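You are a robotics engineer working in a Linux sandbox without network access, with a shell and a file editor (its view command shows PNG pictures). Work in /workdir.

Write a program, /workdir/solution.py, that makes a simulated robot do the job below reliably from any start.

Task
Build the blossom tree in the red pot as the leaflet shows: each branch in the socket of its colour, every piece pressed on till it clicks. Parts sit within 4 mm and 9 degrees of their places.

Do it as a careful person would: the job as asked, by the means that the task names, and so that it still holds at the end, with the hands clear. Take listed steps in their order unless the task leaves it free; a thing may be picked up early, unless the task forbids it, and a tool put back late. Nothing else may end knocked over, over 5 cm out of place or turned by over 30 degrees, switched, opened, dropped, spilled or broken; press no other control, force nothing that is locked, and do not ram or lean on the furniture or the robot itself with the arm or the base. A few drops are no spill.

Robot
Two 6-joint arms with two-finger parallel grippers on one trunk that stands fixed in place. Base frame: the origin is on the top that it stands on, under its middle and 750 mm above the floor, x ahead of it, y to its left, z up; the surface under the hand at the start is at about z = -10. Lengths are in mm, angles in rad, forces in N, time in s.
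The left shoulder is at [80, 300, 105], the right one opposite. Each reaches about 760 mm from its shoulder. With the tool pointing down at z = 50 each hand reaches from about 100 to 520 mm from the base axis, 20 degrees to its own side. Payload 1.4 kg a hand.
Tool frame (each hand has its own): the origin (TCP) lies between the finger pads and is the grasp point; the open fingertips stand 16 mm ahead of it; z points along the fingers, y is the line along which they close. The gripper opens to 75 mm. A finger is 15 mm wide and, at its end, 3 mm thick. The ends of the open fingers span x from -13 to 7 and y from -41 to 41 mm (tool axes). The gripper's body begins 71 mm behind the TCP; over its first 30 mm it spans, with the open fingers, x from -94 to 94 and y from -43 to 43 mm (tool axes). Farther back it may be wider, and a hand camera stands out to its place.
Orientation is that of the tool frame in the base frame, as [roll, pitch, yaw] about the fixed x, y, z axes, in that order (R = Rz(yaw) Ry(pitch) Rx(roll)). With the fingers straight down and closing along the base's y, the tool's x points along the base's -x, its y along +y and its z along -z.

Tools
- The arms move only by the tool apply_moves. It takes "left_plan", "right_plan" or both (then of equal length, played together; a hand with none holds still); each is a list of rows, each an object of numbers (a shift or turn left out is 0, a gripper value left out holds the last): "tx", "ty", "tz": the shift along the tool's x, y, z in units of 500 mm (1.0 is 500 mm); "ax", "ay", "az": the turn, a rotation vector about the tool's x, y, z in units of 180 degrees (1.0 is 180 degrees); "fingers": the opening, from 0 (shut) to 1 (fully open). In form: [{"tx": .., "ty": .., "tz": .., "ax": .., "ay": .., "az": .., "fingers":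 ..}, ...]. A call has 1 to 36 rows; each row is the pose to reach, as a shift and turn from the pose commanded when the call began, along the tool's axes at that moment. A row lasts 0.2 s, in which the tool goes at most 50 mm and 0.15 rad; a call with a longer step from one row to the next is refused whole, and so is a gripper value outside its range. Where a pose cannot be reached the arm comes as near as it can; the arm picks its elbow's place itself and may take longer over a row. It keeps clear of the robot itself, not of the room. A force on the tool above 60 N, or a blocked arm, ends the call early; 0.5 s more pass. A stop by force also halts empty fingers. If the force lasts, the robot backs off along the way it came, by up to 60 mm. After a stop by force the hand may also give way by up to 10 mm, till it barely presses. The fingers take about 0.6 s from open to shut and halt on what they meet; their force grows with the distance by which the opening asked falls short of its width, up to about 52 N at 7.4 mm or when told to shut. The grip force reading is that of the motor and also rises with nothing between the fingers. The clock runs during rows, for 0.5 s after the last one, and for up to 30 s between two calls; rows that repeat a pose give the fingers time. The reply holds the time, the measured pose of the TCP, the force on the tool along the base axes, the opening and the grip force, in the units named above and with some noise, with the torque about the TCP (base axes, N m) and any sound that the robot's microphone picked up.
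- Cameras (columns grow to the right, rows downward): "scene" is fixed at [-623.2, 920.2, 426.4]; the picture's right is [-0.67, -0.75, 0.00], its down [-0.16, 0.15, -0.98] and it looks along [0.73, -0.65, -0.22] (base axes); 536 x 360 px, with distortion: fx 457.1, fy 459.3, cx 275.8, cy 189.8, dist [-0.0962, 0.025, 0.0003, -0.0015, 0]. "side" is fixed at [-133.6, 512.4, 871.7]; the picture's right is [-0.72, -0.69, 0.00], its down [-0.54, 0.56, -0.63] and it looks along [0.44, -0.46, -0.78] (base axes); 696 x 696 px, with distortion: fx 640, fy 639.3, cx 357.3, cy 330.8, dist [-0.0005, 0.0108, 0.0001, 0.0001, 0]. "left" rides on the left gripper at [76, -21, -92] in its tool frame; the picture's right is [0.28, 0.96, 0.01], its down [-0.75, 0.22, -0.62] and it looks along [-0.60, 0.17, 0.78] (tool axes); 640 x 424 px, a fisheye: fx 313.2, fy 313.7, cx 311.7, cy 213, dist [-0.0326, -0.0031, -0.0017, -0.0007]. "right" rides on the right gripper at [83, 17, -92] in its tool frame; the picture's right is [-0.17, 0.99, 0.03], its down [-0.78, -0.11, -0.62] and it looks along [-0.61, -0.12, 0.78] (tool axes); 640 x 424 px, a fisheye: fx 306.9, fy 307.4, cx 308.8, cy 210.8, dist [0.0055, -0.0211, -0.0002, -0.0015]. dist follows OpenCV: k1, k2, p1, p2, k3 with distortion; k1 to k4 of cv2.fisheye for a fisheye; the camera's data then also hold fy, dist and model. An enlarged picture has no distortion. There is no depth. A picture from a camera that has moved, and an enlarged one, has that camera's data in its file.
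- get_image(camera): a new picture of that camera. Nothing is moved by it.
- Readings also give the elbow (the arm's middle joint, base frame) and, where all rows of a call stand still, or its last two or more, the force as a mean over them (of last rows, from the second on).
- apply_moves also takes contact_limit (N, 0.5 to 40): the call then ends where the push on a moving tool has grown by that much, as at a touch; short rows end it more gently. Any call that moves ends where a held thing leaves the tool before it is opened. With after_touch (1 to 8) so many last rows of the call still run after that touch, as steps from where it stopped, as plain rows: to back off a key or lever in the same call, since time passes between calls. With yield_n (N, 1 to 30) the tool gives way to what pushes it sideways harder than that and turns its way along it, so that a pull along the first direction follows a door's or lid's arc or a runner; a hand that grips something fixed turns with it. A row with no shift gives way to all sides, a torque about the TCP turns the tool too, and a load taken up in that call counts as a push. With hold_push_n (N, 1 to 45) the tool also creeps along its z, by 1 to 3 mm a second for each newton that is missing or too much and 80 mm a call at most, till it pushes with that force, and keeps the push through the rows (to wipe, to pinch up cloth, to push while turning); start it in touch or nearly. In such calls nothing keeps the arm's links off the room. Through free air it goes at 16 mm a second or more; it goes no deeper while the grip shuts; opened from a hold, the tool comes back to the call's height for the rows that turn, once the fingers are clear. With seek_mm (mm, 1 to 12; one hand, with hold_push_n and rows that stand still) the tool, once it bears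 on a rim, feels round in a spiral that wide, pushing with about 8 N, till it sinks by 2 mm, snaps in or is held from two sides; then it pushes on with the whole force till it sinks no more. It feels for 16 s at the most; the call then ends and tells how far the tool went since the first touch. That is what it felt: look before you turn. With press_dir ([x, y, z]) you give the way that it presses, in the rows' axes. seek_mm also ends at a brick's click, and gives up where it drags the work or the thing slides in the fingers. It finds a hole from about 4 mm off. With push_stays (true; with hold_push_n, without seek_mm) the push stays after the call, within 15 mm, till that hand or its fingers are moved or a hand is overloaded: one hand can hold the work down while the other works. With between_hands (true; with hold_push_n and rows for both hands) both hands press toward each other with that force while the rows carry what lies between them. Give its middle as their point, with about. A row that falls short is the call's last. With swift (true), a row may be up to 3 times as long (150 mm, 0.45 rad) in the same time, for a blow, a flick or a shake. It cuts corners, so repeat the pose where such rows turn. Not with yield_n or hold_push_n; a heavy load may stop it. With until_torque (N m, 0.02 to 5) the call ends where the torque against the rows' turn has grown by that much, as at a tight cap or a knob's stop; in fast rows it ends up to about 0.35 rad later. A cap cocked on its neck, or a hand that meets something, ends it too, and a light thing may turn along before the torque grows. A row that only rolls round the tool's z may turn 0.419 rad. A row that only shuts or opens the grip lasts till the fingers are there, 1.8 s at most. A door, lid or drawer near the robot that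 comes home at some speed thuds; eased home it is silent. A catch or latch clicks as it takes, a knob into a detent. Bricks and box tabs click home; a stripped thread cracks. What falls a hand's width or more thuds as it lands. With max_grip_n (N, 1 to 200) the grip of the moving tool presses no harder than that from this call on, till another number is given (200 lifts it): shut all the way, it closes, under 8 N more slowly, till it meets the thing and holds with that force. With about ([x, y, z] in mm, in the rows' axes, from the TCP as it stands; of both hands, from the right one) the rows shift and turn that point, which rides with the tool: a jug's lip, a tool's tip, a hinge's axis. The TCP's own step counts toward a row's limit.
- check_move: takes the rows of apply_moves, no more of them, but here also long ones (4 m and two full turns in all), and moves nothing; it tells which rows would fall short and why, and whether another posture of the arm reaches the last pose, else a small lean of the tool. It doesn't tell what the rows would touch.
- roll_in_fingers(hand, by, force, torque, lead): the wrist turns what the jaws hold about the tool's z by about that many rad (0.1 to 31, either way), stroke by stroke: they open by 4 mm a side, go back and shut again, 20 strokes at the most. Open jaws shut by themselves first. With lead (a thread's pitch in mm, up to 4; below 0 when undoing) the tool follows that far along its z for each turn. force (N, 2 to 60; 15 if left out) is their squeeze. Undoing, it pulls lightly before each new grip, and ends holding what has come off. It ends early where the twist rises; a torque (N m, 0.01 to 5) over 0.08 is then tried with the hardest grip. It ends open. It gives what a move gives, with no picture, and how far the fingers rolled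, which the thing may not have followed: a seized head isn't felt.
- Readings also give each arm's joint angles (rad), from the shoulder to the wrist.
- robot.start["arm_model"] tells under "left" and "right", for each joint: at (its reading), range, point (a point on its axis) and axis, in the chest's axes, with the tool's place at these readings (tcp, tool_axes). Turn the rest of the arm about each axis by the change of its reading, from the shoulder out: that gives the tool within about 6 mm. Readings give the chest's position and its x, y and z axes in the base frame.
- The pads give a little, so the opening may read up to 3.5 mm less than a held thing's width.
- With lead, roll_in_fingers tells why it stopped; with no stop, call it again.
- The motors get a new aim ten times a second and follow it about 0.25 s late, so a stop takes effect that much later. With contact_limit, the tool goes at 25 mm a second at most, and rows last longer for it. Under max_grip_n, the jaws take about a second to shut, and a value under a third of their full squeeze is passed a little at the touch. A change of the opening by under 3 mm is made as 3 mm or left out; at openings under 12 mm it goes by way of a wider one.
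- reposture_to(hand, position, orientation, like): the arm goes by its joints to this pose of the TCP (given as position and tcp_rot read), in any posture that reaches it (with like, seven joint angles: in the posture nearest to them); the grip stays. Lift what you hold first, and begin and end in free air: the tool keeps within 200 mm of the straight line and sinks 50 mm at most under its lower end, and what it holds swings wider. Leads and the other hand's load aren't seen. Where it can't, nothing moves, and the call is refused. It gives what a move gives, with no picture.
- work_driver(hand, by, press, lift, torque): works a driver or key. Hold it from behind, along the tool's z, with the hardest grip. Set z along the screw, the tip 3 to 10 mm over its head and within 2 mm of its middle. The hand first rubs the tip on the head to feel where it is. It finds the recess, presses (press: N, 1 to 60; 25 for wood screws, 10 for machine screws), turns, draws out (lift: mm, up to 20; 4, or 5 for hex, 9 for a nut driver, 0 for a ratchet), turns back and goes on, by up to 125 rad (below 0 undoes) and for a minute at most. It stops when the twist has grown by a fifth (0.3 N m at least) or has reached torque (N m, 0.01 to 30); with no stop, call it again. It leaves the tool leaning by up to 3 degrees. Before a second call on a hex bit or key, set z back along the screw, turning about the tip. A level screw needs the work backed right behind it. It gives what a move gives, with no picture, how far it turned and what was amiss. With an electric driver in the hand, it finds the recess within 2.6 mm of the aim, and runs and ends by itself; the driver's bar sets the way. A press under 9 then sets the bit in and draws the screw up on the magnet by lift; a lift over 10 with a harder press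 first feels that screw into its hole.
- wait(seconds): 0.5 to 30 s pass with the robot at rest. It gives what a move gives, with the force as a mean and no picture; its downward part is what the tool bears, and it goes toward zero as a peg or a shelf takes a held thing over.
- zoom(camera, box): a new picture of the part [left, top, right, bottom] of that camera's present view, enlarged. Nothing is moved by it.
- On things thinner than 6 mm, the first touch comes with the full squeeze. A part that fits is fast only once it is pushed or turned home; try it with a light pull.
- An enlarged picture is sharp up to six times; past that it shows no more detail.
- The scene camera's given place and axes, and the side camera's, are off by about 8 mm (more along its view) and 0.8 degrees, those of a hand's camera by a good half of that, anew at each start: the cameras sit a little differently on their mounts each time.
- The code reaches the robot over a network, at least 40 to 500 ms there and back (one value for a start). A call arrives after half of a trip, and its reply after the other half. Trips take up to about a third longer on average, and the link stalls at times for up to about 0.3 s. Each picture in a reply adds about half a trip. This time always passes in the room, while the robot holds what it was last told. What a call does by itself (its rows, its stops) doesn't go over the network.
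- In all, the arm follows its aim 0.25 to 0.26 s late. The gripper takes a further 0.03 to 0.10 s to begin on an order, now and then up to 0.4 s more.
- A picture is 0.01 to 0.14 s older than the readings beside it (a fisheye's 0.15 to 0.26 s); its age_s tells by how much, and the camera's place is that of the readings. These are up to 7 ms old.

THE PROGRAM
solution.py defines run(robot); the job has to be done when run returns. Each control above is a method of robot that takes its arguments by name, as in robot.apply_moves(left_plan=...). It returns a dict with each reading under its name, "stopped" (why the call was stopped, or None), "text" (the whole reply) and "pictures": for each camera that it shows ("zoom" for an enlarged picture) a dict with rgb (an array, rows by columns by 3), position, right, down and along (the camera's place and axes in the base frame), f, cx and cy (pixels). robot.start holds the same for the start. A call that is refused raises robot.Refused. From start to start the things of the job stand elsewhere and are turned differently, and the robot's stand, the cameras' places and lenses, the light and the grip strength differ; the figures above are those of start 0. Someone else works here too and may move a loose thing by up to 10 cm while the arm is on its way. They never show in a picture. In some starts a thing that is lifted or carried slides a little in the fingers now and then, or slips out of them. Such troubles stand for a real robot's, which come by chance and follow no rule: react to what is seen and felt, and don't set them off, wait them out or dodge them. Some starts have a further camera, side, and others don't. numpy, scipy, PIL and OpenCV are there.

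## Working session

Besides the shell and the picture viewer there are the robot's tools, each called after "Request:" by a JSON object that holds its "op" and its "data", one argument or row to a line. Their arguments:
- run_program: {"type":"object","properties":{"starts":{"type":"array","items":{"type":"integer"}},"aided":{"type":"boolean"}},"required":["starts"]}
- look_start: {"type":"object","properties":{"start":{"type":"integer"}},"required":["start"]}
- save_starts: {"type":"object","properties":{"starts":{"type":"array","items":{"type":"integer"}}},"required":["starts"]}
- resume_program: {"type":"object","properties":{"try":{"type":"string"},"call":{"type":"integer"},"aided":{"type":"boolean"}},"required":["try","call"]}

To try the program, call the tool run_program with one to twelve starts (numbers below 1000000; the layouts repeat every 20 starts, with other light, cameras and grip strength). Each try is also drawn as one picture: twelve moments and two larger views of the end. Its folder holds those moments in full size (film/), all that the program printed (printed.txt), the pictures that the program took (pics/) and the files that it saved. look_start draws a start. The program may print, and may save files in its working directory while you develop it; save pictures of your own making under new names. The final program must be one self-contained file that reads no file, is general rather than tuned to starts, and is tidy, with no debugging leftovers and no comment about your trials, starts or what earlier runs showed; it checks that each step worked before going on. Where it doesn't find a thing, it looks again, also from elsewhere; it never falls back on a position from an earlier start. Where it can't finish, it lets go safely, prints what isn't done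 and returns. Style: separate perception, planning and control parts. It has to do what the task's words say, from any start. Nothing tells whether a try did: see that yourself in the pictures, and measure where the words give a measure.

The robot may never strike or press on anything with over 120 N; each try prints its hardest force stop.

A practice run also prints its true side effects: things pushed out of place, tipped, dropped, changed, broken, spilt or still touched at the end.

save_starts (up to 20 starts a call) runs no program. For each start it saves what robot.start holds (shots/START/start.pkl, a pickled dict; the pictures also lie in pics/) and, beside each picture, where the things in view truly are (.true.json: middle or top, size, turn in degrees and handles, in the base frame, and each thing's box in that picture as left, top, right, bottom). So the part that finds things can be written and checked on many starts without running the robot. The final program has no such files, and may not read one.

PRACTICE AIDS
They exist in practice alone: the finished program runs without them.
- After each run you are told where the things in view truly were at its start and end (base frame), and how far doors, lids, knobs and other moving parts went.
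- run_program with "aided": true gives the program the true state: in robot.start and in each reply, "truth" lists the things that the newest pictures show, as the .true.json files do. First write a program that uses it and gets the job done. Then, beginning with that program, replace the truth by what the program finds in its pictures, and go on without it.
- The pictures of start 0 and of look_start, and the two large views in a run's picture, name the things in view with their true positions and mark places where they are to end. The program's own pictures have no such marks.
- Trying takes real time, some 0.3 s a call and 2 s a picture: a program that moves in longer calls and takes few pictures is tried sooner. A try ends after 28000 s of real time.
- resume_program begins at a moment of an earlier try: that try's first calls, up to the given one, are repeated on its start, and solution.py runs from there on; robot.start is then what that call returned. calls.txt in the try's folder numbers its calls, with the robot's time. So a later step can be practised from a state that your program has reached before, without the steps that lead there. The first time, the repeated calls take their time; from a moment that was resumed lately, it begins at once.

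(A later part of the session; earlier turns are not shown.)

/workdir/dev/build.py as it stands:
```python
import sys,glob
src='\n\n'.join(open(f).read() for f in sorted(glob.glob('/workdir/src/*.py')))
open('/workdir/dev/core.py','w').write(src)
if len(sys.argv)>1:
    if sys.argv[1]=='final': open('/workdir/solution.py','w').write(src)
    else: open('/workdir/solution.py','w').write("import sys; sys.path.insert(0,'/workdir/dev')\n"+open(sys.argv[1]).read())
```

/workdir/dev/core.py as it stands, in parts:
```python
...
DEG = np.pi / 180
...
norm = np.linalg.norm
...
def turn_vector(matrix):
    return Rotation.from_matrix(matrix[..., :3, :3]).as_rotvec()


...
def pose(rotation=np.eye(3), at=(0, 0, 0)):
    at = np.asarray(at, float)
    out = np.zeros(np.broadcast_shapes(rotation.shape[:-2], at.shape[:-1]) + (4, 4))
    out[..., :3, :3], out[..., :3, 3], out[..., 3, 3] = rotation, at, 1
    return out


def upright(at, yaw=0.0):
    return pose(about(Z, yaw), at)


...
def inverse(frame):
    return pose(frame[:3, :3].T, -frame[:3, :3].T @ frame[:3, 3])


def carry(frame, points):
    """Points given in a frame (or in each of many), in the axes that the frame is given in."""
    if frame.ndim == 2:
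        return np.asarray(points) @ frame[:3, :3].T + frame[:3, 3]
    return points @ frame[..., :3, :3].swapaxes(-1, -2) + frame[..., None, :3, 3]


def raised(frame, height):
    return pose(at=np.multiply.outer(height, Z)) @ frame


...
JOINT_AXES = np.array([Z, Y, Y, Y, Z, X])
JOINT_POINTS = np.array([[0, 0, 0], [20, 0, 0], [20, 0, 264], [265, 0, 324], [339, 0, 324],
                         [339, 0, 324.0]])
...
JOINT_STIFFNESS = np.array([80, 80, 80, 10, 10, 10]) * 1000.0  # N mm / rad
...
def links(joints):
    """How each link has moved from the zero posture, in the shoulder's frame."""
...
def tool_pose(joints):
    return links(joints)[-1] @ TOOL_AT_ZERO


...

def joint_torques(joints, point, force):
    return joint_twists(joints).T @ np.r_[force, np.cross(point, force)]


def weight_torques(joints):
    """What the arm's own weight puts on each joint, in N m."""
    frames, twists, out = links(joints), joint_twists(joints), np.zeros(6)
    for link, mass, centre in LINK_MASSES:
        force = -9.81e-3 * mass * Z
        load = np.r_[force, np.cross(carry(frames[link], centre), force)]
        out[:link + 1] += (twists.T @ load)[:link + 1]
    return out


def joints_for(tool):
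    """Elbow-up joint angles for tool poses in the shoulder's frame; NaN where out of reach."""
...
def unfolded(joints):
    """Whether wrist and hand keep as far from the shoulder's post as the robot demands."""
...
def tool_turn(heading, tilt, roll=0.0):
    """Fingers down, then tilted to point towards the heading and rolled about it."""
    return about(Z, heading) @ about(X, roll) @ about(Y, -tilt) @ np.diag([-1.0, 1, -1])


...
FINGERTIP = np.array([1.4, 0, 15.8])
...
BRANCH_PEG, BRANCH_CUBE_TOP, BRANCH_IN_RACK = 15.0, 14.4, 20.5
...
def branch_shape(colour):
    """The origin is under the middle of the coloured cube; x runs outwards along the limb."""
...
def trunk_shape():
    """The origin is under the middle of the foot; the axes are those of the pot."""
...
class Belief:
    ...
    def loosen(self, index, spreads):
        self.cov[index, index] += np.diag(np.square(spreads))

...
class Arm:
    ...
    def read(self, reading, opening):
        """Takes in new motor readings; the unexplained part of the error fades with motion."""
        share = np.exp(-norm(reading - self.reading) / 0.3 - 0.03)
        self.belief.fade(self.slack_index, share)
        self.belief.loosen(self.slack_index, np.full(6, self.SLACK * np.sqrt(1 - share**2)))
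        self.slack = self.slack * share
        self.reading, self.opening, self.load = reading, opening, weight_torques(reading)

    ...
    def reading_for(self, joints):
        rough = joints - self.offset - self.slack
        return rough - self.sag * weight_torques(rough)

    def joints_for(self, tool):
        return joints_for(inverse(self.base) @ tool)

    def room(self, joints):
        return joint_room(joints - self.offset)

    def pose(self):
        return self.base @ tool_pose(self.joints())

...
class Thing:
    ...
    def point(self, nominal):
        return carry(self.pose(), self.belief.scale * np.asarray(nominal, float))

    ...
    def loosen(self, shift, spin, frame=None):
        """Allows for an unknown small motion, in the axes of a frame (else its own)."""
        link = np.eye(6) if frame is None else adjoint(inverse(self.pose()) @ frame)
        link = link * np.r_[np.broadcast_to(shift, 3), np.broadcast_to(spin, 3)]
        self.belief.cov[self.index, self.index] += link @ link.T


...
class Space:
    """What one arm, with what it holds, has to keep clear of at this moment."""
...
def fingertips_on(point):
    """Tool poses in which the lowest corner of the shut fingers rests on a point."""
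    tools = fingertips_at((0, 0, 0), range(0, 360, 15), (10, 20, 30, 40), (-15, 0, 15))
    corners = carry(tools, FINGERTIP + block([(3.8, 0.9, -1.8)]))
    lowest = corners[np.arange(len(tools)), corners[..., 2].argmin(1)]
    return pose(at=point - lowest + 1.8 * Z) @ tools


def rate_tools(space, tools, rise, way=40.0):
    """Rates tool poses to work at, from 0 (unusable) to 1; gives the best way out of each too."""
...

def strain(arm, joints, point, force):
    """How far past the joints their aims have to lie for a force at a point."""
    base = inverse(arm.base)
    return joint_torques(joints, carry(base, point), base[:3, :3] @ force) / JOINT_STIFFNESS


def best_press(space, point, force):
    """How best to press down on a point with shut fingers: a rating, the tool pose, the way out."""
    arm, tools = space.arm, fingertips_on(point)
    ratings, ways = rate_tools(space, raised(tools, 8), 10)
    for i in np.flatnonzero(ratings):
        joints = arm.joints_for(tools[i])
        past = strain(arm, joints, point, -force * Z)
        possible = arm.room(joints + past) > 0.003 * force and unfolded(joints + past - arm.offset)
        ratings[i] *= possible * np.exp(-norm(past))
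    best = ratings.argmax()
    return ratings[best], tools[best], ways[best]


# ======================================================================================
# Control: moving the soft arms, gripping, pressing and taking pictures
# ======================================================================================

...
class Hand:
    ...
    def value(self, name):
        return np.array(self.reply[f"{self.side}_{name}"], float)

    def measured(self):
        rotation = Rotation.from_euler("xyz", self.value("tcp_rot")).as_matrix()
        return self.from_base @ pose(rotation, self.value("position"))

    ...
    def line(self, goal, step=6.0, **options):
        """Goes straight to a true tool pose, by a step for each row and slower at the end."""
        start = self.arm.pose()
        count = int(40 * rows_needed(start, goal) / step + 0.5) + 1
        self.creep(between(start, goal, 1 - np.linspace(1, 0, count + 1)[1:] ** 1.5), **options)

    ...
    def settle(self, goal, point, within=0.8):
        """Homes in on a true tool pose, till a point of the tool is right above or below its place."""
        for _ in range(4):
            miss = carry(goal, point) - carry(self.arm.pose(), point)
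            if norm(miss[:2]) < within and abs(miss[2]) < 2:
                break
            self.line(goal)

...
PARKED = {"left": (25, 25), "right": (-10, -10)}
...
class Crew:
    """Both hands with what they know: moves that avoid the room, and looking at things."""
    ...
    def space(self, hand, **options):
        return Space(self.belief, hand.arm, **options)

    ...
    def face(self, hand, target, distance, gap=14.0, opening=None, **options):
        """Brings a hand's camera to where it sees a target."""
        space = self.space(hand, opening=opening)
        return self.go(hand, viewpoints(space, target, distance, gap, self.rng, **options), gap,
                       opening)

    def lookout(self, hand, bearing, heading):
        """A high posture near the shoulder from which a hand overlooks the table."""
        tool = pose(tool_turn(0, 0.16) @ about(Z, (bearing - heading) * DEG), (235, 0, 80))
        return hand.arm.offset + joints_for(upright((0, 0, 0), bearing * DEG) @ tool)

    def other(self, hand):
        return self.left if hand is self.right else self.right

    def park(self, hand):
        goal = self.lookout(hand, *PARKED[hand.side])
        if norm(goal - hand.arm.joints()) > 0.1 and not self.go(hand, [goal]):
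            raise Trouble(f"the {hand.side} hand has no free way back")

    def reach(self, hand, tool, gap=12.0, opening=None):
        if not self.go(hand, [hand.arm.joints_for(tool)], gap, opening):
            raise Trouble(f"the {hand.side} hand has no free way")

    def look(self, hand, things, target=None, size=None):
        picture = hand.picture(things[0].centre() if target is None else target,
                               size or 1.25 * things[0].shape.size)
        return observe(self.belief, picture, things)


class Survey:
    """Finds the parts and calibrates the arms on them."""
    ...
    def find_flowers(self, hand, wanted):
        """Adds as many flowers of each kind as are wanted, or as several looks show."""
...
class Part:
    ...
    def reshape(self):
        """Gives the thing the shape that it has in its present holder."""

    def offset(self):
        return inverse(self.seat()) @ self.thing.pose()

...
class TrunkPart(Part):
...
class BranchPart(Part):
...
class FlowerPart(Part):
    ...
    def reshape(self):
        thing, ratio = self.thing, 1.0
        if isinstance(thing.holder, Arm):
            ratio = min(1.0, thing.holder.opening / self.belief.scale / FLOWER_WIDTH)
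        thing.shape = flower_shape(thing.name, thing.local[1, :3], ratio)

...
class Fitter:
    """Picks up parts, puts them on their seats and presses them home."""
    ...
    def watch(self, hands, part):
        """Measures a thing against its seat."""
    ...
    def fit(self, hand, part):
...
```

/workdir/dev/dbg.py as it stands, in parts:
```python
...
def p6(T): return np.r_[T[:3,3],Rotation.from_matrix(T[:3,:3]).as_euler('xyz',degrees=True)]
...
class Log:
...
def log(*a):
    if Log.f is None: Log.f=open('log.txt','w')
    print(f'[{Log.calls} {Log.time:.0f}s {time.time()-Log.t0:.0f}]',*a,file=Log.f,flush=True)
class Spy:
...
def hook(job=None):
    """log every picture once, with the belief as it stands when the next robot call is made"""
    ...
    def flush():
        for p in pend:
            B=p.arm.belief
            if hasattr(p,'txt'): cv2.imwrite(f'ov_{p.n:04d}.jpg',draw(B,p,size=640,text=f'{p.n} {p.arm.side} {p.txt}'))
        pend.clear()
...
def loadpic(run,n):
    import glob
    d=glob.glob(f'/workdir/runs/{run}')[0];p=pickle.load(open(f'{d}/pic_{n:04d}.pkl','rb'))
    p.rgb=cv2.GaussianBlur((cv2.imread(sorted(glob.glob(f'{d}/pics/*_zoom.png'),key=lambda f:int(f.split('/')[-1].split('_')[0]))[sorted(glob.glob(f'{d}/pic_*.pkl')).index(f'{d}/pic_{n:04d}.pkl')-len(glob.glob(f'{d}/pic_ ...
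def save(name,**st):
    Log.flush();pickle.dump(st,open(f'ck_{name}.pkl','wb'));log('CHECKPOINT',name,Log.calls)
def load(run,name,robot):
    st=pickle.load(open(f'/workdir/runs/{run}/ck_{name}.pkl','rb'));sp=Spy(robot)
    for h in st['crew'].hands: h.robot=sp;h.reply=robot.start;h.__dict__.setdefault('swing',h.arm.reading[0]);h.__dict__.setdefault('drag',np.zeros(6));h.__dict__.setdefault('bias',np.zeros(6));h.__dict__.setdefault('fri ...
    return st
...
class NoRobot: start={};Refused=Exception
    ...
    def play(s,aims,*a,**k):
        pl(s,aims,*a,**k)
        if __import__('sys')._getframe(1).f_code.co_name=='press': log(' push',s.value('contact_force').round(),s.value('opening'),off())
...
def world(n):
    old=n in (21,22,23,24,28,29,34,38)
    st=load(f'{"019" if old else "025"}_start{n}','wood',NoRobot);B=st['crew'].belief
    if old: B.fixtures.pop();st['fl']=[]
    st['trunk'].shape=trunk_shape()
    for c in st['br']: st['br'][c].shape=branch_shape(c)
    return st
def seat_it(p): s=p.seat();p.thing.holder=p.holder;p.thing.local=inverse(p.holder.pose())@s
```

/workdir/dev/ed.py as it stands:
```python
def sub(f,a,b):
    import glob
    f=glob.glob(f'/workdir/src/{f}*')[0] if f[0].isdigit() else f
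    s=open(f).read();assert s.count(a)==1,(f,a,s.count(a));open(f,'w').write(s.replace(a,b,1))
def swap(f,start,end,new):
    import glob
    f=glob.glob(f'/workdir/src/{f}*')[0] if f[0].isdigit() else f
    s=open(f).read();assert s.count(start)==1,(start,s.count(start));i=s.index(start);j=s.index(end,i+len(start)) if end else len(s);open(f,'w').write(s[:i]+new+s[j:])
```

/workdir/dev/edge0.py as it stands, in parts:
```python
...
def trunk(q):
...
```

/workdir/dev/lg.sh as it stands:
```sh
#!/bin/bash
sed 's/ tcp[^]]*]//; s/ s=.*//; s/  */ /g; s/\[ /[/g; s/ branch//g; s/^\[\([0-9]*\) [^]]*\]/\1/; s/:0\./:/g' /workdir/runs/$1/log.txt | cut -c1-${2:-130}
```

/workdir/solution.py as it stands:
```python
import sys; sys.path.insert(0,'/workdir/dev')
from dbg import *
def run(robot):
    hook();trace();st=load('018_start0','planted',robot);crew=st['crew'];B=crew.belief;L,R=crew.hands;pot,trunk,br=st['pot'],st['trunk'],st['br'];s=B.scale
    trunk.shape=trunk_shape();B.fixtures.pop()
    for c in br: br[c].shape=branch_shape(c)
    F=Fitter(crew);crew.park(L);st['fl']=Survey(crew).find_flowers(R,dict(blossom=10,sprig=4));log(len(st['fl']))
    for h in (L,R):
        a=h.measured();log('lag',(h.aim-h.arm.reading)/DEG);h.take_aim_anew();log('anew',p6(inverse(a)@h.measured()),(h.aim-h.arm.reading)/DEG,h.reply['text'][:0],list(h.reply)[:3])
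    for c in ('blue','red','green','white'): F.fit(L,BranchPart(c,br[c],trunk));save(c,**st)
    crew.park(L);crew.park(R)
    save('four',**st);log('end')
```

Request:
{"op": "resume_program", "data": {
  "try": "018_start0",
  "call": 129,
  "aided": true
}}

```text
start 0: the program crashed; ended at 331 s after 43 calls; force stops 0; side effects: bt blue is still touched; picture: runs/033_start0/film.png
truly, at the start (base frame, mm): tree trunk middle [414.0, 143.0, 73.0], turned -88.0 degrees; red banded branch middle [276.0, 419.0, 30.0], turned -60.0 degrees; blue banded branch middle [373.0, 289.0, 30.0], turned 67.0 degrees; white banded branch middle [369.0, 429.0, 30.0], turned -136.0 degrees; green banded branch middle [280.0, 294.0, 30.0], turned 140.0 degrees; yellow blossom middle [305.0, -120.0, 11.0], turned -82.0 degrees; yellow blossom middle [405.0, -253.0, 11.0], turned -94.0 degrees; yellow blossom middle [298.0, -240.0, 11.0], turned -99.0 degrees; yellow blossom middle [371.0, -357.0, 11.0], turned -71.0 degrees; green leaf sprig middle [280.0, -304.0, 11.0], turned -97.0 degrees; yellow blossom middle [414.0, -118.0, 11.0], turned -102.0 degrees; yellow blossom middle [305.0, -185.0, 11.0], turned -88.0 degrees; green leaf sprig middle [330.0, -307.0, 11.0], turned -79.0 degrees; yellow blossom middle [342.0, -247.0, 11.0], turned -94.0 degrees; yellow blossom middle [426.0, -294.0, 11.0], turned -78.0 degrees; green leaf sprig middle [352.0, -183.0, 11.0], turned -91.0 degrees
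truly, at the end (base frame, mm): tree trunk middle [287.0, 132.0, 94.0], turned -81.0 degrees; red banded branch middle [276.0, 419.0, 30.0], turned -60.0 degrees; blue banded branch middle [238.0, 194.0, 102.0], turned -80.0 degrees; white banded branch middle [369.0, 429.0, 30.0], turned -136.0 degrees; green banded branch middle [280.0, 294.0, 30.0], turned 140.0 degrees; yellow blossom middle [305.0, -120.0, 11.0], turned -82.0 degrees; yellow blossom middle [405.0, -253.0, 11.0], turned -94.0 degrees; yellow blossom middle [298.0, -240.0, 11.0], turned -99.0 degrees; yellow blossom middle [371.0, -357.0, 11.0], turned -71.0 degrees; green leaf sprig middle [280.0, -304.0, 11.0], turned -97.0 degrees; yellow blossom middle [414.0, -118.0, 11.0], turned -102.0 degrees; yellow blossom middle [305.0, -185.0, 11.0], turned -88.0 degrees; green leaf sprig middle [330.0, -307.0, 11.0], turned -79.0 degrees; yellow blossom middle [342.0, -247.0, 11.0], turned -94.0 degrees; yellow blossom middle [426.0, -294.0, 11.0], turned -78.0 degrees; green leaf sprig middle [352.0, -183.0, 11.0], turned -91.0 degrees
Traceback (most recent call last):
  File "solution.py", line 10, in run
    for c in ('blue','red','green','white'): F.fit(L,BranchPart(c,br[c],trunk));save(c,**st)
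                                             ~~~~~^^^^^^^^^^^^^^^^^^^^^^^^^^^^^
  File "/workdir/dev/core.py", line 1809, in fit
    self.push_home(part)
    ~~~~~~~~~~~~~~^^^^^^
  File "/workdir/dev/dbg.py", line 86, in g
    try: r=f(s,*a,**k)
           ~^^^^^^^^^^
  File "/workdir/dev/core.py", line 1794, in push_home
    part.clicked = hand.press(thing.point(part.top), part.forces)
                   ~~~~~~~~~~^^^^^^^^^^^^^^^^^^^^^^^^^^^^^^^^^^^^
  File "/workdir/dev/core.py", line 1370, in press
    self.play(rest + pushes @ per_newton)
    ~~~~~~~~~^^^^^^^^^^^^^^^^^^^^^^^^^^^^
  File "/workdir/dev/dbg.py", line 101, in play
    pl(s,aims,*a,**k)
    ~~^^^^^^^^^^^^^^^
  File "/workdir/dev/core.py", line 1273, in play
    self.send(np.array(steps[first:first + 36]), opening, options)
    ~~~~~~~~~^^^^^^^^^^^^^^^^^^^^^^^^^^^^^^^^^^^^^^^^^^^^^^^^^^^^^
  File "/workdir/dev/dbg.py", line 63, in send
    def send(s,*a,**k): flush();return se(s,*a,**k)
                                       ~~^^^^^^^^^^
  File "/workdir/dev/core.py", line 1291, in send
    raise Trouble(why)
core.Trouble: stopped in row 21 (right hand): the arm was blocked (hand on something outside); the commanded pose is now the measured one
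```

```bash
cd /workdir/dev; ./lg.sh 033_start0 130 | grep -v "line e"
```

```text
0 start
7 14
7 lag [0.26 -0.14 0.2 -0.4 -0.07 -0.27]
8 anew [-0.03 -0.13 0.11 0.02 -0.06 0.11] [0.12 0.05 -0.07 0.08 0.01 -0.08] ['stopped', 'text', 'time']
8 lag [-0.53 -0.04 -0.05 0.03 0.19 -0.11]
9 anew [-0.03 0.41 0. -0.02 -0. -0.11] [-0.06 -0.01 0.01 0. -0. 0.01] ['stopped', 'text', 'time']
9 rate_grips left blue 0.11 [60. -3. 22. 180. 15. 0.] [0. -6. 40.]
11 see 11 left blue:88 
13 see 13 left blue:86 
15 grip l F[1 -1 2] op9.6 g52 
17 see 17 left blue:76 
17 pick DONE blue clicked=False local[-53.1 -1.7 36.1 179.2 15.2 -0.4]
20 bring DONE blue off[0.6 -1.1 23.9 -0.2 -0.1 0.4] clicked=False local[-53.1 -1.7 36.1 179.2 15.2 -0.4]
21 see 21 left blue:71 pot:80 trunk:79 
22 see 22 right blue:80 pot:99 trunk:88 
22 watch off[0.4 -2.8 23.4 -0.7 -0.1 1.7]
24 see 24 left blue:74 pot:79 trunk:82 
25 see 25 right blue:80 pot:1.00 trunk:87 
25 watch off[0.4 0. 18.9 0.3 -0.1 0.1]
26 feel_down l F[0 -2 1] op9.4 g52 off[0.6 -0.9 10.5 -0.1 0.2 0.1]
27 insert DONE blue off[0.1 -0.5 2. -0.1 0.1 -0.1] clicked=False local[-53.6 -0.5 36.5 178.7 15.2 -1.7]
28 grip l F[0 1 0] op17.4 g0 off[0.1 -0.5 2. -0.1 0.1 -0.1]
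30 see 30 left blue:78 pot:82 trunk:84 
31 see 31 right blue:91 pot:99 trunk:82 
31 watch off[0.8 0.1 1.9 -1.4 2.9 0.9]
31 release DONE blue off[0.8 0.1 1.9 -1.4 2.9 0.9] clicked=() local[-12.8 28.8 49.1 -1.4 2.9 114.6]
35 see 35 right blue:84 pot:86 trunk:79 
35 watch off[0.7 0.1 2. -1.3 3. 0.9]
38 push [0. -2. 10.] 0.0 off[0.7 0.1 2. -1.3 3. 0.9]
39 push [-0. -3. 13.] 0.0 off[0.7 0.1 2. -1.3 3. 0.9]
40 push [-0. -2. 20.] 0.0 off[0.7 0.1 2. -1.3 3. 0.9]
41 push [1. 2. 26.] 0.0 off[0.7 0.1 2. -1.3 3. 0.9]
42 REPLY {'stopped': 'stopped in row 21 (right hand): the arm was blocked (hand on something outside); the commanded pose is now t
43 TROUBLE in push_home stopped in row 21 (right hand): the arm was blocked (hand on something outside); the commanded pose is now
```

```bash
cd /workdir/dev; ./lg.sh 022_start0 100 | grep -E "push|REPLY" | head -12; ./lg.sh 023_start0 100 | grep -E "push|REPLY" | head -12; cat > q.py <<'EOF'
from dbg import *
p=loadpic('033_start0',35);B=p.arm.belief;t=[x for x in B.things if x.name.startswith('blue')][0];pt=t.point(BRANCH_CUBE_TOP*Z)
for arm in B.arms:
    sp=Space(B,arm,opening=0,ignore=[a for a in B.arms if a is not arm]);tools=fingertips_on(pt)
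    r,w=rate_tools(sp,raised(tools,8),10);A=np.array(np.meshgrid(range(0, 360, 15), (10, 20, 30, 40), (-15, 0, 15),indexing='ij')).reshape(3,-1).T
    print(arm.side,(r>0).sum(),best_press(sp,pt,55)[0]);o=[]
    for i in np.flatnonzero(r):
        q=arm.joints_for(tools[i]);s=strain(arm,q,pt,-35*Z);s2=s*55/35
        o.append((r[i]*np.exp(-norm(s2)),A[i],r[i].round(2),s,norm((tool_pose(q+s)-tool_pose(q))[:3,3]).round(),arm.room(q+s2).round(2),unfolded(q+s2-arm.offset)))
    for x in sorted(o,key=lambda x:-x[0])[:7]: print(*x[1:])
EOF
python3 q.py
```

```text
35 push l F[-1 1 10] op0.0 g39 off[0.6 0.1 1.9 -0.9 3. 1.1]
36 push l F[-2 0 12] op0.0 g39 off[0.6 0.1 1.9 -0.9 3. 1.1]
37 push l F[-2 -1 19] op0.0 g39 off[0.6 0.1 1.9 -0.9 3. 1.1]
38 push l F[0 2 24] op0.0 g39 off[0.6 0.1 1.9 -0.9 3. 1.1]
39 REPLY {'heard': 'snap'}
39 push l F[0 1 30] op0.0 g39 off[0.6 0.1 1.9 -0.9 3. 1.1]
40 push l F[0 2 4] op0.0 g39 off[0.6 0.1 1.9 -0.9 3. 1.1]
44 push_home DONE blue off[0.1 -0. 0.6 -0.1 -0.2 1.1] clicked=True local[-12.3 28.3 47.9 -0.1 -0.2 1
59 push [-2. 1. 11.] 0.0
60 push [-1. -1. 13.] 0.0
61 REPLY {'left hand out of reach, approached as far as the arm can': "row 12 (row 12: the arm would
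61 TROUBLE in push_home the arm fell short
left 10 0.1516470345179289
[255  40  15] 0.44 [-0.    0.09  0.14  0.22  0.26 -0.04] 121.0 0.21 False
[ 45  40 -15] 0.28 [-0.    0.09  0.13  0.13 -0.29  0.04] 104.0 0.22 False
[240  40  15] 0.26 [-0.    0.09  0.12  0.06  0.31 -0.04] 94.0 0.24 True
[270  40  15] 0.28 [-0.    0.09  0.16  0.36  0.18 -0.04] 151.0 0.17 False
[ 30  40 -15] 0.23 [-0.    0.09  0.15  0.28 -0.23  0.04] 133.0 0.19 False
[240  20  15] 0.18 [-0.    0.09  0.14  0.23  0.05 -0.04] 112.0 0.14 False
[ 60  20 -15] 0.12 [-0.    0.09  0.14  0.2  -0.08  0.04] 104.0 0.12 False
right 4 0.17445783438111986
[ 60  40 -15] 0.38 [0.   0.21 0.16 0.39 0.17 0.04] 207.0 0.37 True
[ 75  40 -15] 0.18 [0.   0.21 0.17 0.45 0.1  0.04] 224.0 0.37 True
[ 45  40 -15] 0.14 [0.   0.2  0.15 0.29 0.23 0.04] 186.0 0.34 True
[ 75  20 -15] 0.01 [0.   0.21 0.13 0.16 0.15 0.04] 148.0 0.15 True
```

```bash
cd /workdir/dev; cat > q.py <<'EOF'
from ed import *
sub('40','range(0, 360, 15), (10, 20, 30, 40), (-15, 0, 15))','range(0, 360, 10), range(-5, 41, 5), range(-24, 25, 6))')
swap('40','def strain(',None,'''def strain(arm, joints, point, force):
    """How far past the joints their aims have to lie for a force at a point."""
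    frames, torques = [arm.base @ frame for frame in links(joints)], []
    for frame, axis, pivot in zip(frames, JOINT_AXES, JOINT_POINTS):
        lever = point - frame[..., :3, :3] @ pivot - frame[..., :3, 3]
        torques.append((np.cross(lever, force) * (frame[..., :3, :3] @ axis)).sum(-1))
    return np.stack(torques, -1) / JOINT_STIFFNESS


def best_press(space, point, force):
    """How best to press down on a point with shut fingers: a rating, the tool pose, the way out."""
    arm, tools = space.arm, fingertips_on(point)
    joints = arm.joints_for(tools)
    past = strain(arm, joints, point, -force * Z)
    possible = (arm.room(joints + past) > 0.002 * force) & unfolded(joints + past - arm.offset)
    if not possible.any():
        return 0.0, None, None
    ratings, ways = rate_tools(space, raised(tools[possible], 8), 10)
    ratings *= np.exp(-(norm(past[possible], axis=1) / 0.4) ** 2)
    best = ratings.argmax()
    return ratings[best], tools[possible][best], ways[best]
''')
swap('10','def joint_torques(','def weight_torques(','')
EOF
python3 q.py; python3 build.py; cat > g7.py <<'EOF'
from dbg import *
def table(n,move=None):
    st=world(n);crew=st['crew'];B=crew.belief;L,R=crew.hands;pot,trunk,br=st['pot'],st['trunk'],st['br'];F=Fitter(crew)
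    for h in crew.hands: h.arm.read(h.arm.reading_for(crew.lookout(h,*PARKED[h.side])),40)
    if n in (22,25,31,37): pot.local=pot.local@upright((0,0,0),-15*DEG)
    seat_it(TrunkPart('t',trunk,pot,np.eye(4)));s=f'{n} ';t=time.time()
    for c in ('blue','red','green','white'):
        p=BranchPart(c,br[c],trunk);seat_it(p);pt=p.thing.point(p.top);s+=f'|{c[0]} '
        o=[(*best_press(crew.space(h,opening=0,ignore=[crew.other(h).arm]),pt,45),h) for h in crew.hands]
        r,T,w,h=max(o,key=lambda x:x[0]);q=h.arm.joints_for(T);e=strain(h.arm,q,pt,-35*Z)
        s+=f'{o[0][0]*100:.0f}/{o[1][0]*100:.0f} {abs(e).max():.2f} {norm((tool_pose(q+e)-tool_pose(q))[:3,3]):.0f} '
    return s+f'{time.time()-t:.0f}s'
from multiprocessing import Pool
for s in Pool(2).imap(table,range(20,40)): print(s,flush=True)
EOF
OMP_NUM_THREADS=1 python3 g7.py
```

```text
20 |b 23/9 0.24 120 |r 41/23 0.19 82 |g 74/22 0.11 56 |w 73/36 0.12 63 10s
21 |b 20/21 0.24 143 |r 39/28 0.19 95 |g 64/33 0.14 80 |w 62/47 0.15 86 8s
22 |b 21/5 0.24 102 |r 41/21 0.19 78 |g 76/17 0.11 52 |w 75/32 0.11 57 7s
23 |b 21/13 0.24 126 |r 38/25 0.19 95 |g 67/19 0.12 74 |w 66/33 0.13 79 7s
24 |b 20/12 0.27 133 |r 40/27 0.19 84 |g 70/42 0.12 61 |w 69/52 0.13 68 9s
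25 |b 25/0 0.23 106 |r 33/14 0.21 116 |g 70/48 0.12 68 |w 70/61 0.12 62 9s
26 |b 26/26 0.27 128 |r 36/34 0.19 99 |g 61/45 0.14 81 |w 61/57 0.15 87 9s
27 |b 22/28 0.26 118 |r 39/32 0.19 95 |g 57/45 0.15 83 |w 56/57 0.16 93 9s
28 |b 22/5 0.22 113 |r 40/21 0.19 82 |g 76/16 0.11 51 |w 76/34 0.11 56 7s
29 |b 20/4 0.27 129 |r 41/25 0.19 87 |g 74/22 0.11 58 |w 73/37 0.12 64 8s
30 |b 23/22 0.24 127 |r 40/24 0.19 91 |g 63/22 0.13 76 |w 61/35 0.14 83 8s
31 |b 25/1 0.25 83 |r 44/21 0.19 71 |g 69/14 0.12 62 |w 71/34 0.12 67 7s
32 |b 26/2 0.22 109 |r 44/23 0.19 74 |g 76/21 0.11 50 |w 76/35 0.11 57 9s
33 |b 21/26 0.25 140 |r 40/27 0.19 84 |g 69/37 0.12 73 |w 68/54 0.13 69 11s
34 |b 22/9 0.24 123 |r 41/25 0.19 84 |g 70/30 0.12 59 |w 70/44 0.13 65 8s
35 |b 20/1 0.24 92 |r 45/20 0.19 74 |g 73/13 0.12 61 |w 74/27 0.11 54 7s
36 |b 21/4 0.22 109 |r 43/23 0.19 81 |g 71/14 0.12 66 |w 71/29 0.11 58 8s
37 |b 26/1 0.25 88 |r 43/17 0.19 79 |g 75/13 0.11 47 |w 76/28 0.11 52 8s
38 |b 23/1 0.24 104 |r 40/18 0.19 84 |g 74/18 0.11 53 |w 74/34 0.11 58 7s
39 |b 19/29 0.26 122 |r 37/28 0.19 99 |g 66/46 0.14 83 |w 63/57 0.15 91 11s
```

```bash
cd /workdir/dev; cat > e5.py <<'EOF'
from dbg import *
def run(robot):
    hook();st=load('018_start0','planted',robot);crew=st['crew'];B=crew.belief;L,R=crew.hands;pot,trunk,br=st['pot'],st['trunk'],st['br'];s=B.scale
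    trunk.shape=trunk_shape();B.fixtures.pop()
    for c in br: br[c].shape=branch_shape(c)
    F=Fitter(crew);crew.park(L);st['fl']=Survey(crew).find_flowers(R,dict(blossom=10,sprig=4));log(len(st['fl']))
    part=BranchPart('blue',br['blue'],trunk);part.forces=();F.fit(L,part);save('in',**st)
    th=part.thing;pt=th.point(part.top);r,T,way=best_press(crew.space(L,opening=0,ignore=[R.arm]),pt,45)
    tool=lambda h:pose(at=th.point(part.top)-pt+h*Z)@T
    crew.park(R);crew.reach(L,pose(at=way)@tool(5),10.,opening=0);L.line(tool(7));F.watch([L],part)
    crew.face(R,pt-12*Z,(140,260),spare=14,cost=lambda j,d:abs(d[:,2]))
    F.watch([R],part);L.settle(tool(3),FINGERTIP);L.line(tool(-.5),2.,free=False);pt2=th.point(part.top)
    rest=L.aim;pn=strain(L.arm,L.arm.joints(),pt2,-Z);z0=L.arm.pose()[:3,3];log('pn',pn*35);last=0
    try:
      for f in (2,6,10,14,18,22,26,30,34,38,42,46,50,55):
        L.play(rest+np.outer([(last+f)/2,f,f,f,f],pn));last=f
        th.loosen(.7,1.5*DEG);pot.loosen(.3,.2*DEG);sh_=crew.look(R,[th,trunk],pt2,110)
        log('F',f,L.value('contact_force'),L.arm.pose()[:3,3]-z0,p6(part.offset()).round(1),abs(L.aim-L.arm.reading).max().round(2),norm((tool_pose(L.aim)-L.measured())[:3,3]).round())
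      L.play(rest+np.outer(np.linspace(last,0,8),pn))
    except Trouble as t: log(t)
    L.line(tool(7));L.line(pose(at=way)@L.arm.pose());Log.flush()
EOF
python3 build.py e5.py
```

```text
(no output)
```

Request:
{"op": "resume_program", "data": {
  "try": "018_start0",
  "call": 129,
  "aided": true
}}

```text
start 0: the program ran to its end; ended at 323 s after 56 calls; force stops 0; side effects: none; picture: runs/034_start0/film.png
truly, at the start (base frame, mm): tree trunk middle [414.0, 143.0, 73.0], turned -88.0 degrees; red banded branch middle [276.0, 419.0, 30.0], turned -60.0 degrees; blue banded branch middle [373.0, 289.0, 30.0], turned 67.0 degrees; white banded branch middle [369.0, 429.0, 30.0], turned -136.0 degrees; green banded branch middle [280.0, 294.0, 30.0], turned 140.0 degrees; yellow blossom middle [305.0, -120.0, 11.0], turned -82.0 degrees; yellow blossom middle [405.0, -253.0, 11.0], turned -94.0 degrees; yellow blossom middle [298.0, -240.0, 11.0], turned -99.0 degrees; yellow blossom middle [371.0, -357.0, 11.0], turned -71.0 degrees; green leaf sprig middle [280.0, -304.0, 11.0], turned -97.0 degrees; yellow blossom middle [414.0, -118.0, 11.0], turned -102.0 degrees; yellow blossom middle [305.0, -185.0, 11.0], turned -88.0 degrees; green leaf sprig middle [330.0, -307.0, 11.0], turned -79.0 degrees; yellow blossom middle [342.0, -247.0, 11.0], turned -94.0 degrees; yellow blossom middle [426.0, -294.0, 11.0], turned -78.0 degrees; green leaf sprig middle [352.0, -183.0, 11.0], turned -91.0 degrees
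truly, at the end (base frame, mm): tree trunk middle [287.0, 131.0, 94.0], turned -80.0 degrees; red banded branch middle [276.0, 419.0, 30.0], turned -60.0 degrees; blue banded branch middle [238.0, 195.0, 101.0], turned -80.0 degrees; white banded branch middle [369.0, 429.0, 30.0], turned -136.0 degrees; green banded branch middle [280.0, 294.0, 30.0], turned 140.0 degrees; yellow blossom middle [305.0, -120.0, 11.0], turned -82.0 degrees; yellow blossom middle [405.0, -253.0, 11.0], turned -94.0 degrees; yellow blossom middle [298.0, -240.0, 11.0], turned -99.0 degrees; yellow blossom middle [371.0, -357.0, 11.0], turned -71.0 degrees; green leaf sprig middle [280.0, -304.0, 11.0], turned -97.0 degrees; yellow blossom middle [414.0, -118.0, 11.0], turned -102.0 degrees; yellow blossom middle [305.0, -185.0, 11.0], turned -88.0 degrees; green leaf sprig middle [330.0, -307.0, 11.0], turned -79.0 degrees; yellow blossom middle [342.0, -247.0, 11.0], turned -94.0 degrees; yellow blossom middle [426.0, -294.0, 11.0], turned -78.0 degrees; green leaf sprig middle [352.0, -183.0, 11.0], turned -91.0 degrees
```

```bash
cd /workdir/dev; ./lg.sh 034_start0 130 | grep -v " see "
```

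```text
0 start
7 14
29 CHECKPOINT in 29
36 pn [-0. 0.09 0.14 0.24 -0.21 -0.07]
38 F 2 [0.8 -0.1 3.5] [-0.81 0.24 -0.55] [0.7 -0. 2. -0.7 3.1 1. ] 0.01 10.0
40 F 6 [1. -0.7 6.5] [-1.44 0.11 -1.45] [0.7 -0. 2. -0.7 3.1 1. ] 0.04 24.0
42 F 10 [0.5 -0.1 10.9] [-2.32 0. -2.03] [0.7 -0. 2. -0.7 3.1 1. ] 0.07 38.0
44 F 14 [-0.3 -0.1 12.4] [-3.3 0.28 -3.55] [0.7 -0. 2. -0.7 3.1 1. ] 0.1 50.0
46 F 18 [-0.3 -0.6 15.5] [-4.15 0.71 -5.74] [0.7 -0. 2. -0.7 3.1 1. ] 0.12 63.0
48 F 22 [0.4 -0.7 18. ] [-5.25 0.67 -6.27] [0.7 -0. 2. -0.7 3.1 1. ] 0.15 76.0
50 F 26 [-0.4 0.3 20.6] [-6.87 1.43 -8.75] [0.7 -0. 2. -0.7 3.1 1. ] 0.18 87.0
52 F 30 [-0.6 0.7 24.2] [-7.11 1.35 -9.41] [0.7 -0. 2. -0.7 3.1 1. ] 0.2 100.0
53 REPLY {'left hand out of reach, approached as far as the arm can': "row 2 (row 2: the arm would meet the robot's body; short by
54 the arm fell short
```

```bash
cd /workdir/dev; ./lg.sh 034_start0 330 | grep -E "^(3[0-9]|5[0-9]) (see|REPLY)"; rm -f ../view/a.png; python3 m.py a 3 530 ../runs/034_start0/ov_0034.jpg ../runs/034_start0/ov_0038.jpg ../runs/034_start0/ov_0052.jpg; ls ../view/a.png; cat m.py | head -20
```

```text
33 see 33 left blue:83 pot:84 trunk:86 
34 see 34 right | miss
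38 see 38 right | miss
50 see 50 right | miss
52 see 52 right | miss
53 REPLY {'left hand out of reach, approached as far as the arm can': "row 2 (row 2: the arm would meet the robot's body; short by 6.0 mm and 0.017 rad)"}
../view/a.png
import sys,cv2,numpy as np
# usage: m.py out cols width files...
out,cols,w=sys.argv[1],int(sys.argv[2]),int(sys.argv[3]); fs=sys.argv[4:]
ims=[]
for f in fs:
    im=cv2.imread(f)
    s=w/im.shape[1]
    im=cv2.resize(im,None,fx=s,fy=s,interpolation=cv2.INTER_AREA if s<1 else cv2.INTER_CUBIC)
    cv2.putText(im,f.split('/')[-1][:-4],(4,14),0,0.5,(0,0,0),3);cv2.putText(im,f.split('/')[-1][:-4],(4,14),0,0.5,(255,255,255),1)
    ims.append(im)
rows=[]
for i in range(0,len(ims),cols):
    r=ims[i:i+cols]; h=max(x.shape[0] for x in r)
    R=np.zeros((h,w*cols,3),np.uint8)
    for j,x in enumerate(r): R[:x.shape[0],j*w:j*w+min(w,x.shape[1])]=x[:,:w]
    rows.append(R)
cv2.imwrite('/workdir/view/'+out+'.png',np.vstack(rows))
```

View /workdir/view/a.png

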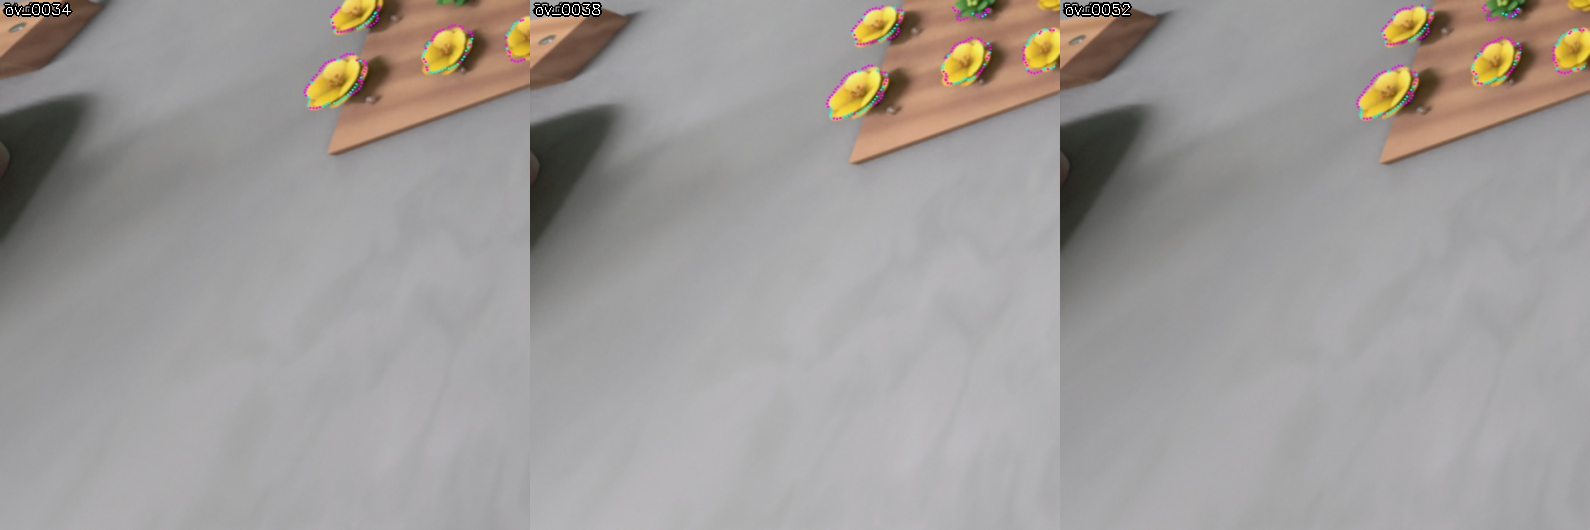

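```bash
cd /workdir/dev; cat > q.py <<'EOF'
from dbg import *
p=loadpic('034_start0',38);B=p.arm.belief;L=B.arms[0];pn=np.array([0,.09,.14,.24,-.21,-.07])/35
print(L.reading,p6(L.pose()))
for f in (0,30,33,45):
    q=L.reading+f*pn;fr=links(q)
    print(f,unfolded(q),carry(fr[2],[20,0,264.]).round(),carry(fr[3],np.array([[265,0,324],[339,0,324.]])).round().tolist(),carry(fr[5],np.array([[395,0,324],[450,0,324],[505,0,324.],[505,0,280]])).round().tolist())
print(B.arms[1].reading)
EOF
python3 q.py; ls ../runs/024_start0 | head; cat u1.py u2.py u3.py | head -40
```

```text
[-0.89 -0.46  0.7   0.8   0.18  0.51] [250.61 159.67 118.85 154.81  14.4   93.63]
0 True [-60.  75. 237.] [[98.0, -121.0, 236.0], [121.0, -150.0, 172.0]] [[146.0, -166.0, 125.0], [171.0, -180.0, 78.0], [196.0, -195.0, 31.0], [191.0, -155.0, 15.0]]
30 True [-49.  60. 245.] [[106.0, -132.0, 195.0], [112.0, -139.0, 122.0]] [[116.0, -144.0, 66.0], [121.0, -149.0, 12.0], [125.0, -155.0, -43.0], [116.0, -112.0, -48.0]]
33 True [-48.  59. 246.] [[107.0, -133.0, 191.0], [111.0, -138.0, 117.0]] [[113.0, -142.0, 62.0], [115.0, -146.0, 7.0], [117.0, -150.0, -48.0], [107.0, -107.0, -52.0]]
45 True [-43.  53. 249.] [[109.0, -135.0, 175.0], [105.0, -130.0, 101.0]] [[98.0, -130.0, 45.0], [92.0, -129.0, -9.0], [85.0, -129.0, -64.0], [74.0, -87.0, -62.0]]
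[-0.17 -0.09  0.07  1.41  0.   -0.  ]
calls.txt
chk.pkl
film
film.png
log.txt
pics
printed.txt
solution.py
from dbg import *
import glob
for d in sorted(glob.glob('/workdir/runs/019_*')):
  r=d.split('/')[-1]
  for ns in ((6,8),(12,14)):
    ps=[loadpic(r,n) for n in ns];a=ps[0].arm;ps[1].arm=a;m=a.mount;t=time.time()
    print(r,fit_mount(a.belief,ps),p6(inverse(m)@a.mount),[sh(observe(a.belief,p,[a])) for p in ps],'%.1f'%(time.time()-t))
from dbg import *
import glob
ims=[]
for d in sorted(glob.glob('/workdir/runs/01[349]_*/ck_wood.pkl')):
    r=d.split('/')[-2];st=load(r,'wood',NoRobot);B=st['crew'].belief;a=B.arms[1];A=[]
    for n in picns(r)[-3:]:
        p=loadpic(r,n);p.arm=a;t=time.time()
        B.fixtures=ROBOT_FIXTURES+furniture(st["trunk"],st["br"].values());sp=Space(B,a,ignore=B.things+B.arms);A+=[s for s in spot_flowers(B,p,FLOWER_AREA,27) if sp.gaps(np.array([[*s[2],8]]))>0]
    A.sort(key=lambda s:-s[0]);K=[]
    for v,k,pl in A:
        m=[x for x in K if norm(x[2]-pl)<24]
        if m: m[0][3].append(norm(m[0][2]-pl))
        else: K.append((v,k,pl,[]))
    print(r,*[' '.join('%s%.0f'%('|'*(i==N),100*x[0])+(str(x[2][:2].astype(int)) if i>=N and x[0]>.3 else '') for i,x in enumerate([x for x in K if x[1]==k]))+' ;' for k,N in (('blossom',10),('sprig',4))],np.percentile(sum([x[3] for x in K],[0]),[50,100]),'%.1f'%(time.time()-t))
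from dbg import *
import re
o=pickle.load(open('/workdir/runs/024_start0/chk.pkl','rb'));rows=[]
for side,q,t,m in o:
    base=pose(at=SHOULDERS[side]);fr=[base@f for f in links(q)];T=fr[5]@TOOL_AT_ZERO
    hb=moved_balls(T,hand_balls(75,m[:3,3]));lb=[moved_balls(f,b) for f,b in zip(fr,LINK_BALLS)]
    b=np.vstack([hb,lb[3],lb[4]]);col=(norm(b[:,:2],axis=1)-b[:,3]);own=ball_gaps(hb,np.vstack(lb[:2]))
    rows.append(('row 4' in t,col.min(),own.min(),ball_gaps(hb,lb[2]).min(),(b[:,0]-b[:,3]).min(),*(T@m)[:3,3],*q/DEG,float((re.findall(r'by ([\d.]+) mm',t) or [0])[-1])))
r=np.array(rows);print(r[r[:,0]>0].round().astype(int));g=r[r[:,0]==0]
for k in (1,2,3,4): print(np.sort(g[:,k])[:14].round())
```

```bash
cd /workdir/dev; cat > e4.py <<'EOF'
from dbg import *
def run(robot):
    crew=Crew(Spy(robot));h=crew.left
    def chk(Ts):
        st=inverse(tool_pose(h.aim))@h.from_base@np.array(Ts)
        rows=[dict(zip(("tx","ty","tz","ax","ay","az"),map(float,r))) for r in np.c_[st[:,:3,3]/500,turn_vector(st)/np.pi]]
        return robot.check_move(left_plan=rows)
    first=1
    for y in (150,80,0,-80,460):
      s=''
      for z in (-60,-20,20,60,100,140,180):
        def T(x): return pose(tool_turn(np.arctan2(y-300,x-60),0),(x,y,z))@pose(at=(44,0,0))
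        lo,hi=20,280;why=''
        for k in range(6):
            x=(lo+hi)/2;r=chk([T(300),T(x)]);ok='every row is in reach' in str(r)
            if first and not ok: log(r);first=0
            if ok: hi=x
            else: lo=x;why='b' if 'body' in str(r) else 'o'
        s+=f' z{z}:{hi:.0f}{why}'
      log(y,s)
    log(chk([T(300)]))
EOF
python3 build.py e4.py
```

```text
(no output)
```

Request:
{"op": "run_program", "data": {
  "starts": [0],
  "aided": true
}}

```text
start 0: the program ran to its end; ended at 57 s after 213 calls; force stops 0; side effects: none; picture: runs/035_start0/film.png
truly, at the start (base frame, mm): tree trunk middle [414.0, 143.0, 73.0], turned -88.0 degrees; red banded branch middle [276.0, 419.0, 30.0], turned -60.0 degrees; blue banded branch middle [373.0, 289.0, 30.0], turned 67.0 degrees; white banded branch middle [369.0, 429.0, 30.0], turned -136.0 degrees; green banded branch middle [280.0, 294.0, 30.0], turned 140.0 degrees; yellow blossom middle [305.0, -120.0, 11.0], turned -82.0 degrees; yellow blossom middle [405.0, -253.0, 11.0], turned -94.0 degrees; yellow blossom middle [298.0, -240.0, 11.0], turned -99.0 degrees; yellow blossom middle [371.0, -357.0, 11.0], turned -71.0 degrees; green leaf sprig middle [280.0, -304.0, 11.0], turned -97.0 degrees; yellow blossom middle [414.0, -118.0, 11.0], turned -102.0 degrees; yellow blossom middle [305.0, -185.0, 11.0], turned -88.0 degrees; green leaf sprig middle [330.0, -307.0, 11.0], turned -79.0 degrees; yellow blossom middle [342.0, -247.0, 11.0], turned -94.0 degrees; yellow blossom middle [426.0, -294.0, 11.0], turned -78.0 degrees; green leaf sprig middle [352.0, -183.0, 11.0], turned -91.0 degrees
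truly, at the end (base frame, mm): tree trunk middle [414.0, 143.0, 73.0], turned -88.0 degrees; red banded branch middle [276.0, 419.0, 30.0], turned -60.0 degrees; blue banded branch middle [373.0, 289.0, 30.0], turned 67.0 degrees; white banded branch middle [369.0, 429.0, 30.0], turned -136.0 degrees; green banded branch middle [280.0, 294.0, 30.0], turned 140.0 degrees; yellow blossom middle [305.0, -120.0, 11.0], turned -82.0 degrees; yellow blossom middle [405.0, -253.0, 11.0], turned -94.0 degrees; yellow blossom middle [298.0, -240.0, 11.0], turned -99.0 degrees; yellow blossom middle [371.0, -357.0, 11.0], turned -71.0 degrees; green leaf sprig middle [280.0, -304.0, 11.0], turned -97.0 degrees; yellow blossom middle [414.0, -118.0, 11.0], turned -102.0 degrees; yellow blossom middle [305.0, -185.0, 11.0], turned -88.0 degrees; green leaf sprig middle [330.0, -307.0, 11.0], turned -79.0 degrees; yellow blossom middle [342.0, -247.0, 11.0], turned -94.0 degrees; yellow blossom middle [426.0, -294.0, 11.0], turned -78.0 degrees; green leaf sprig middle [352.0, -183.0, 11.0], turned -91.0 degrees
```

```bash
cd /workdir/dev; ./lg.sh 035_start0 600
```

```text
2 {'stopped': None, 'text': "left hand would fall short: row 2 (row 2: the arm would meet the robot's body; short by 70.0 mm and 0.244 rad; no clear posture reaches the last pose from here; it does with the tool turned by [-0.262, 0.454, 0.0] rad about the base axes)", 'left hand would fall short': "row 2 (row 2: the arm would meet the robot's body; short by 70.0 mm and 0.244 rad; no clear posture reaches the last pose from here; it does with the tool turned by [-0.262, 0.454, 0.0] rad about the base axes)", 'truth': [{'name': 'tree trunk', 'centre': [414.0, 143.0, 73.0], 'size': [76.0, 59.0, 
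2 150 z-60:227b z-20:207b z20:203b z60:178b z100:77b z140:24 z180:235o
2 80 z-60:178b z-20:101b z20:77b z60:24 z100:24 z140:24 z180:280o
2 0 z-60:89b z-20:118b z20:105b z60:85b z100:61b z140:48b z180:280o
2 -80 z-60:65b z-20:105b z20:97b z60:89b z100:57b z140:280o z180:280o
2 460 z-60:166b z-20:199b z20:191b z60:162b z100:24 z140:24 z180:227o
2 {'stopped': None, 'text': 'every row is in reach', 'every row is in reach': '', 'truth': [{'name': 'tree trunk', 'centre': [414.0, 143.0, 73.0], 'size': [76.0, 59.0, 159.0], 'yaw': -88.0, 'tilt': 0, 'foot_top_z': [-6.0, 153.0]}, {'name': 'red banded', 'centre': [276.0, 419.0, 30.0], 'size': [106.0, 63.0, 68.0], 'yaw': -60.0, 'tilt': 1, 'foot_top_z': [-5.0, 65.0]}, {'name': 'blue banded', 'centre': [373.0, 289.0, 30.0], 'size': [102.0, 60.0, 68.0], 'yaw': 67.0, 'tilt': 1, 'foot_top_z': [-5.0, 65.0]}, {'name': 'white banded', 'centre': [369.0, 429.0, 30.0], 'size': [74.0, 83.0, 68.0], 'yaw': -
```

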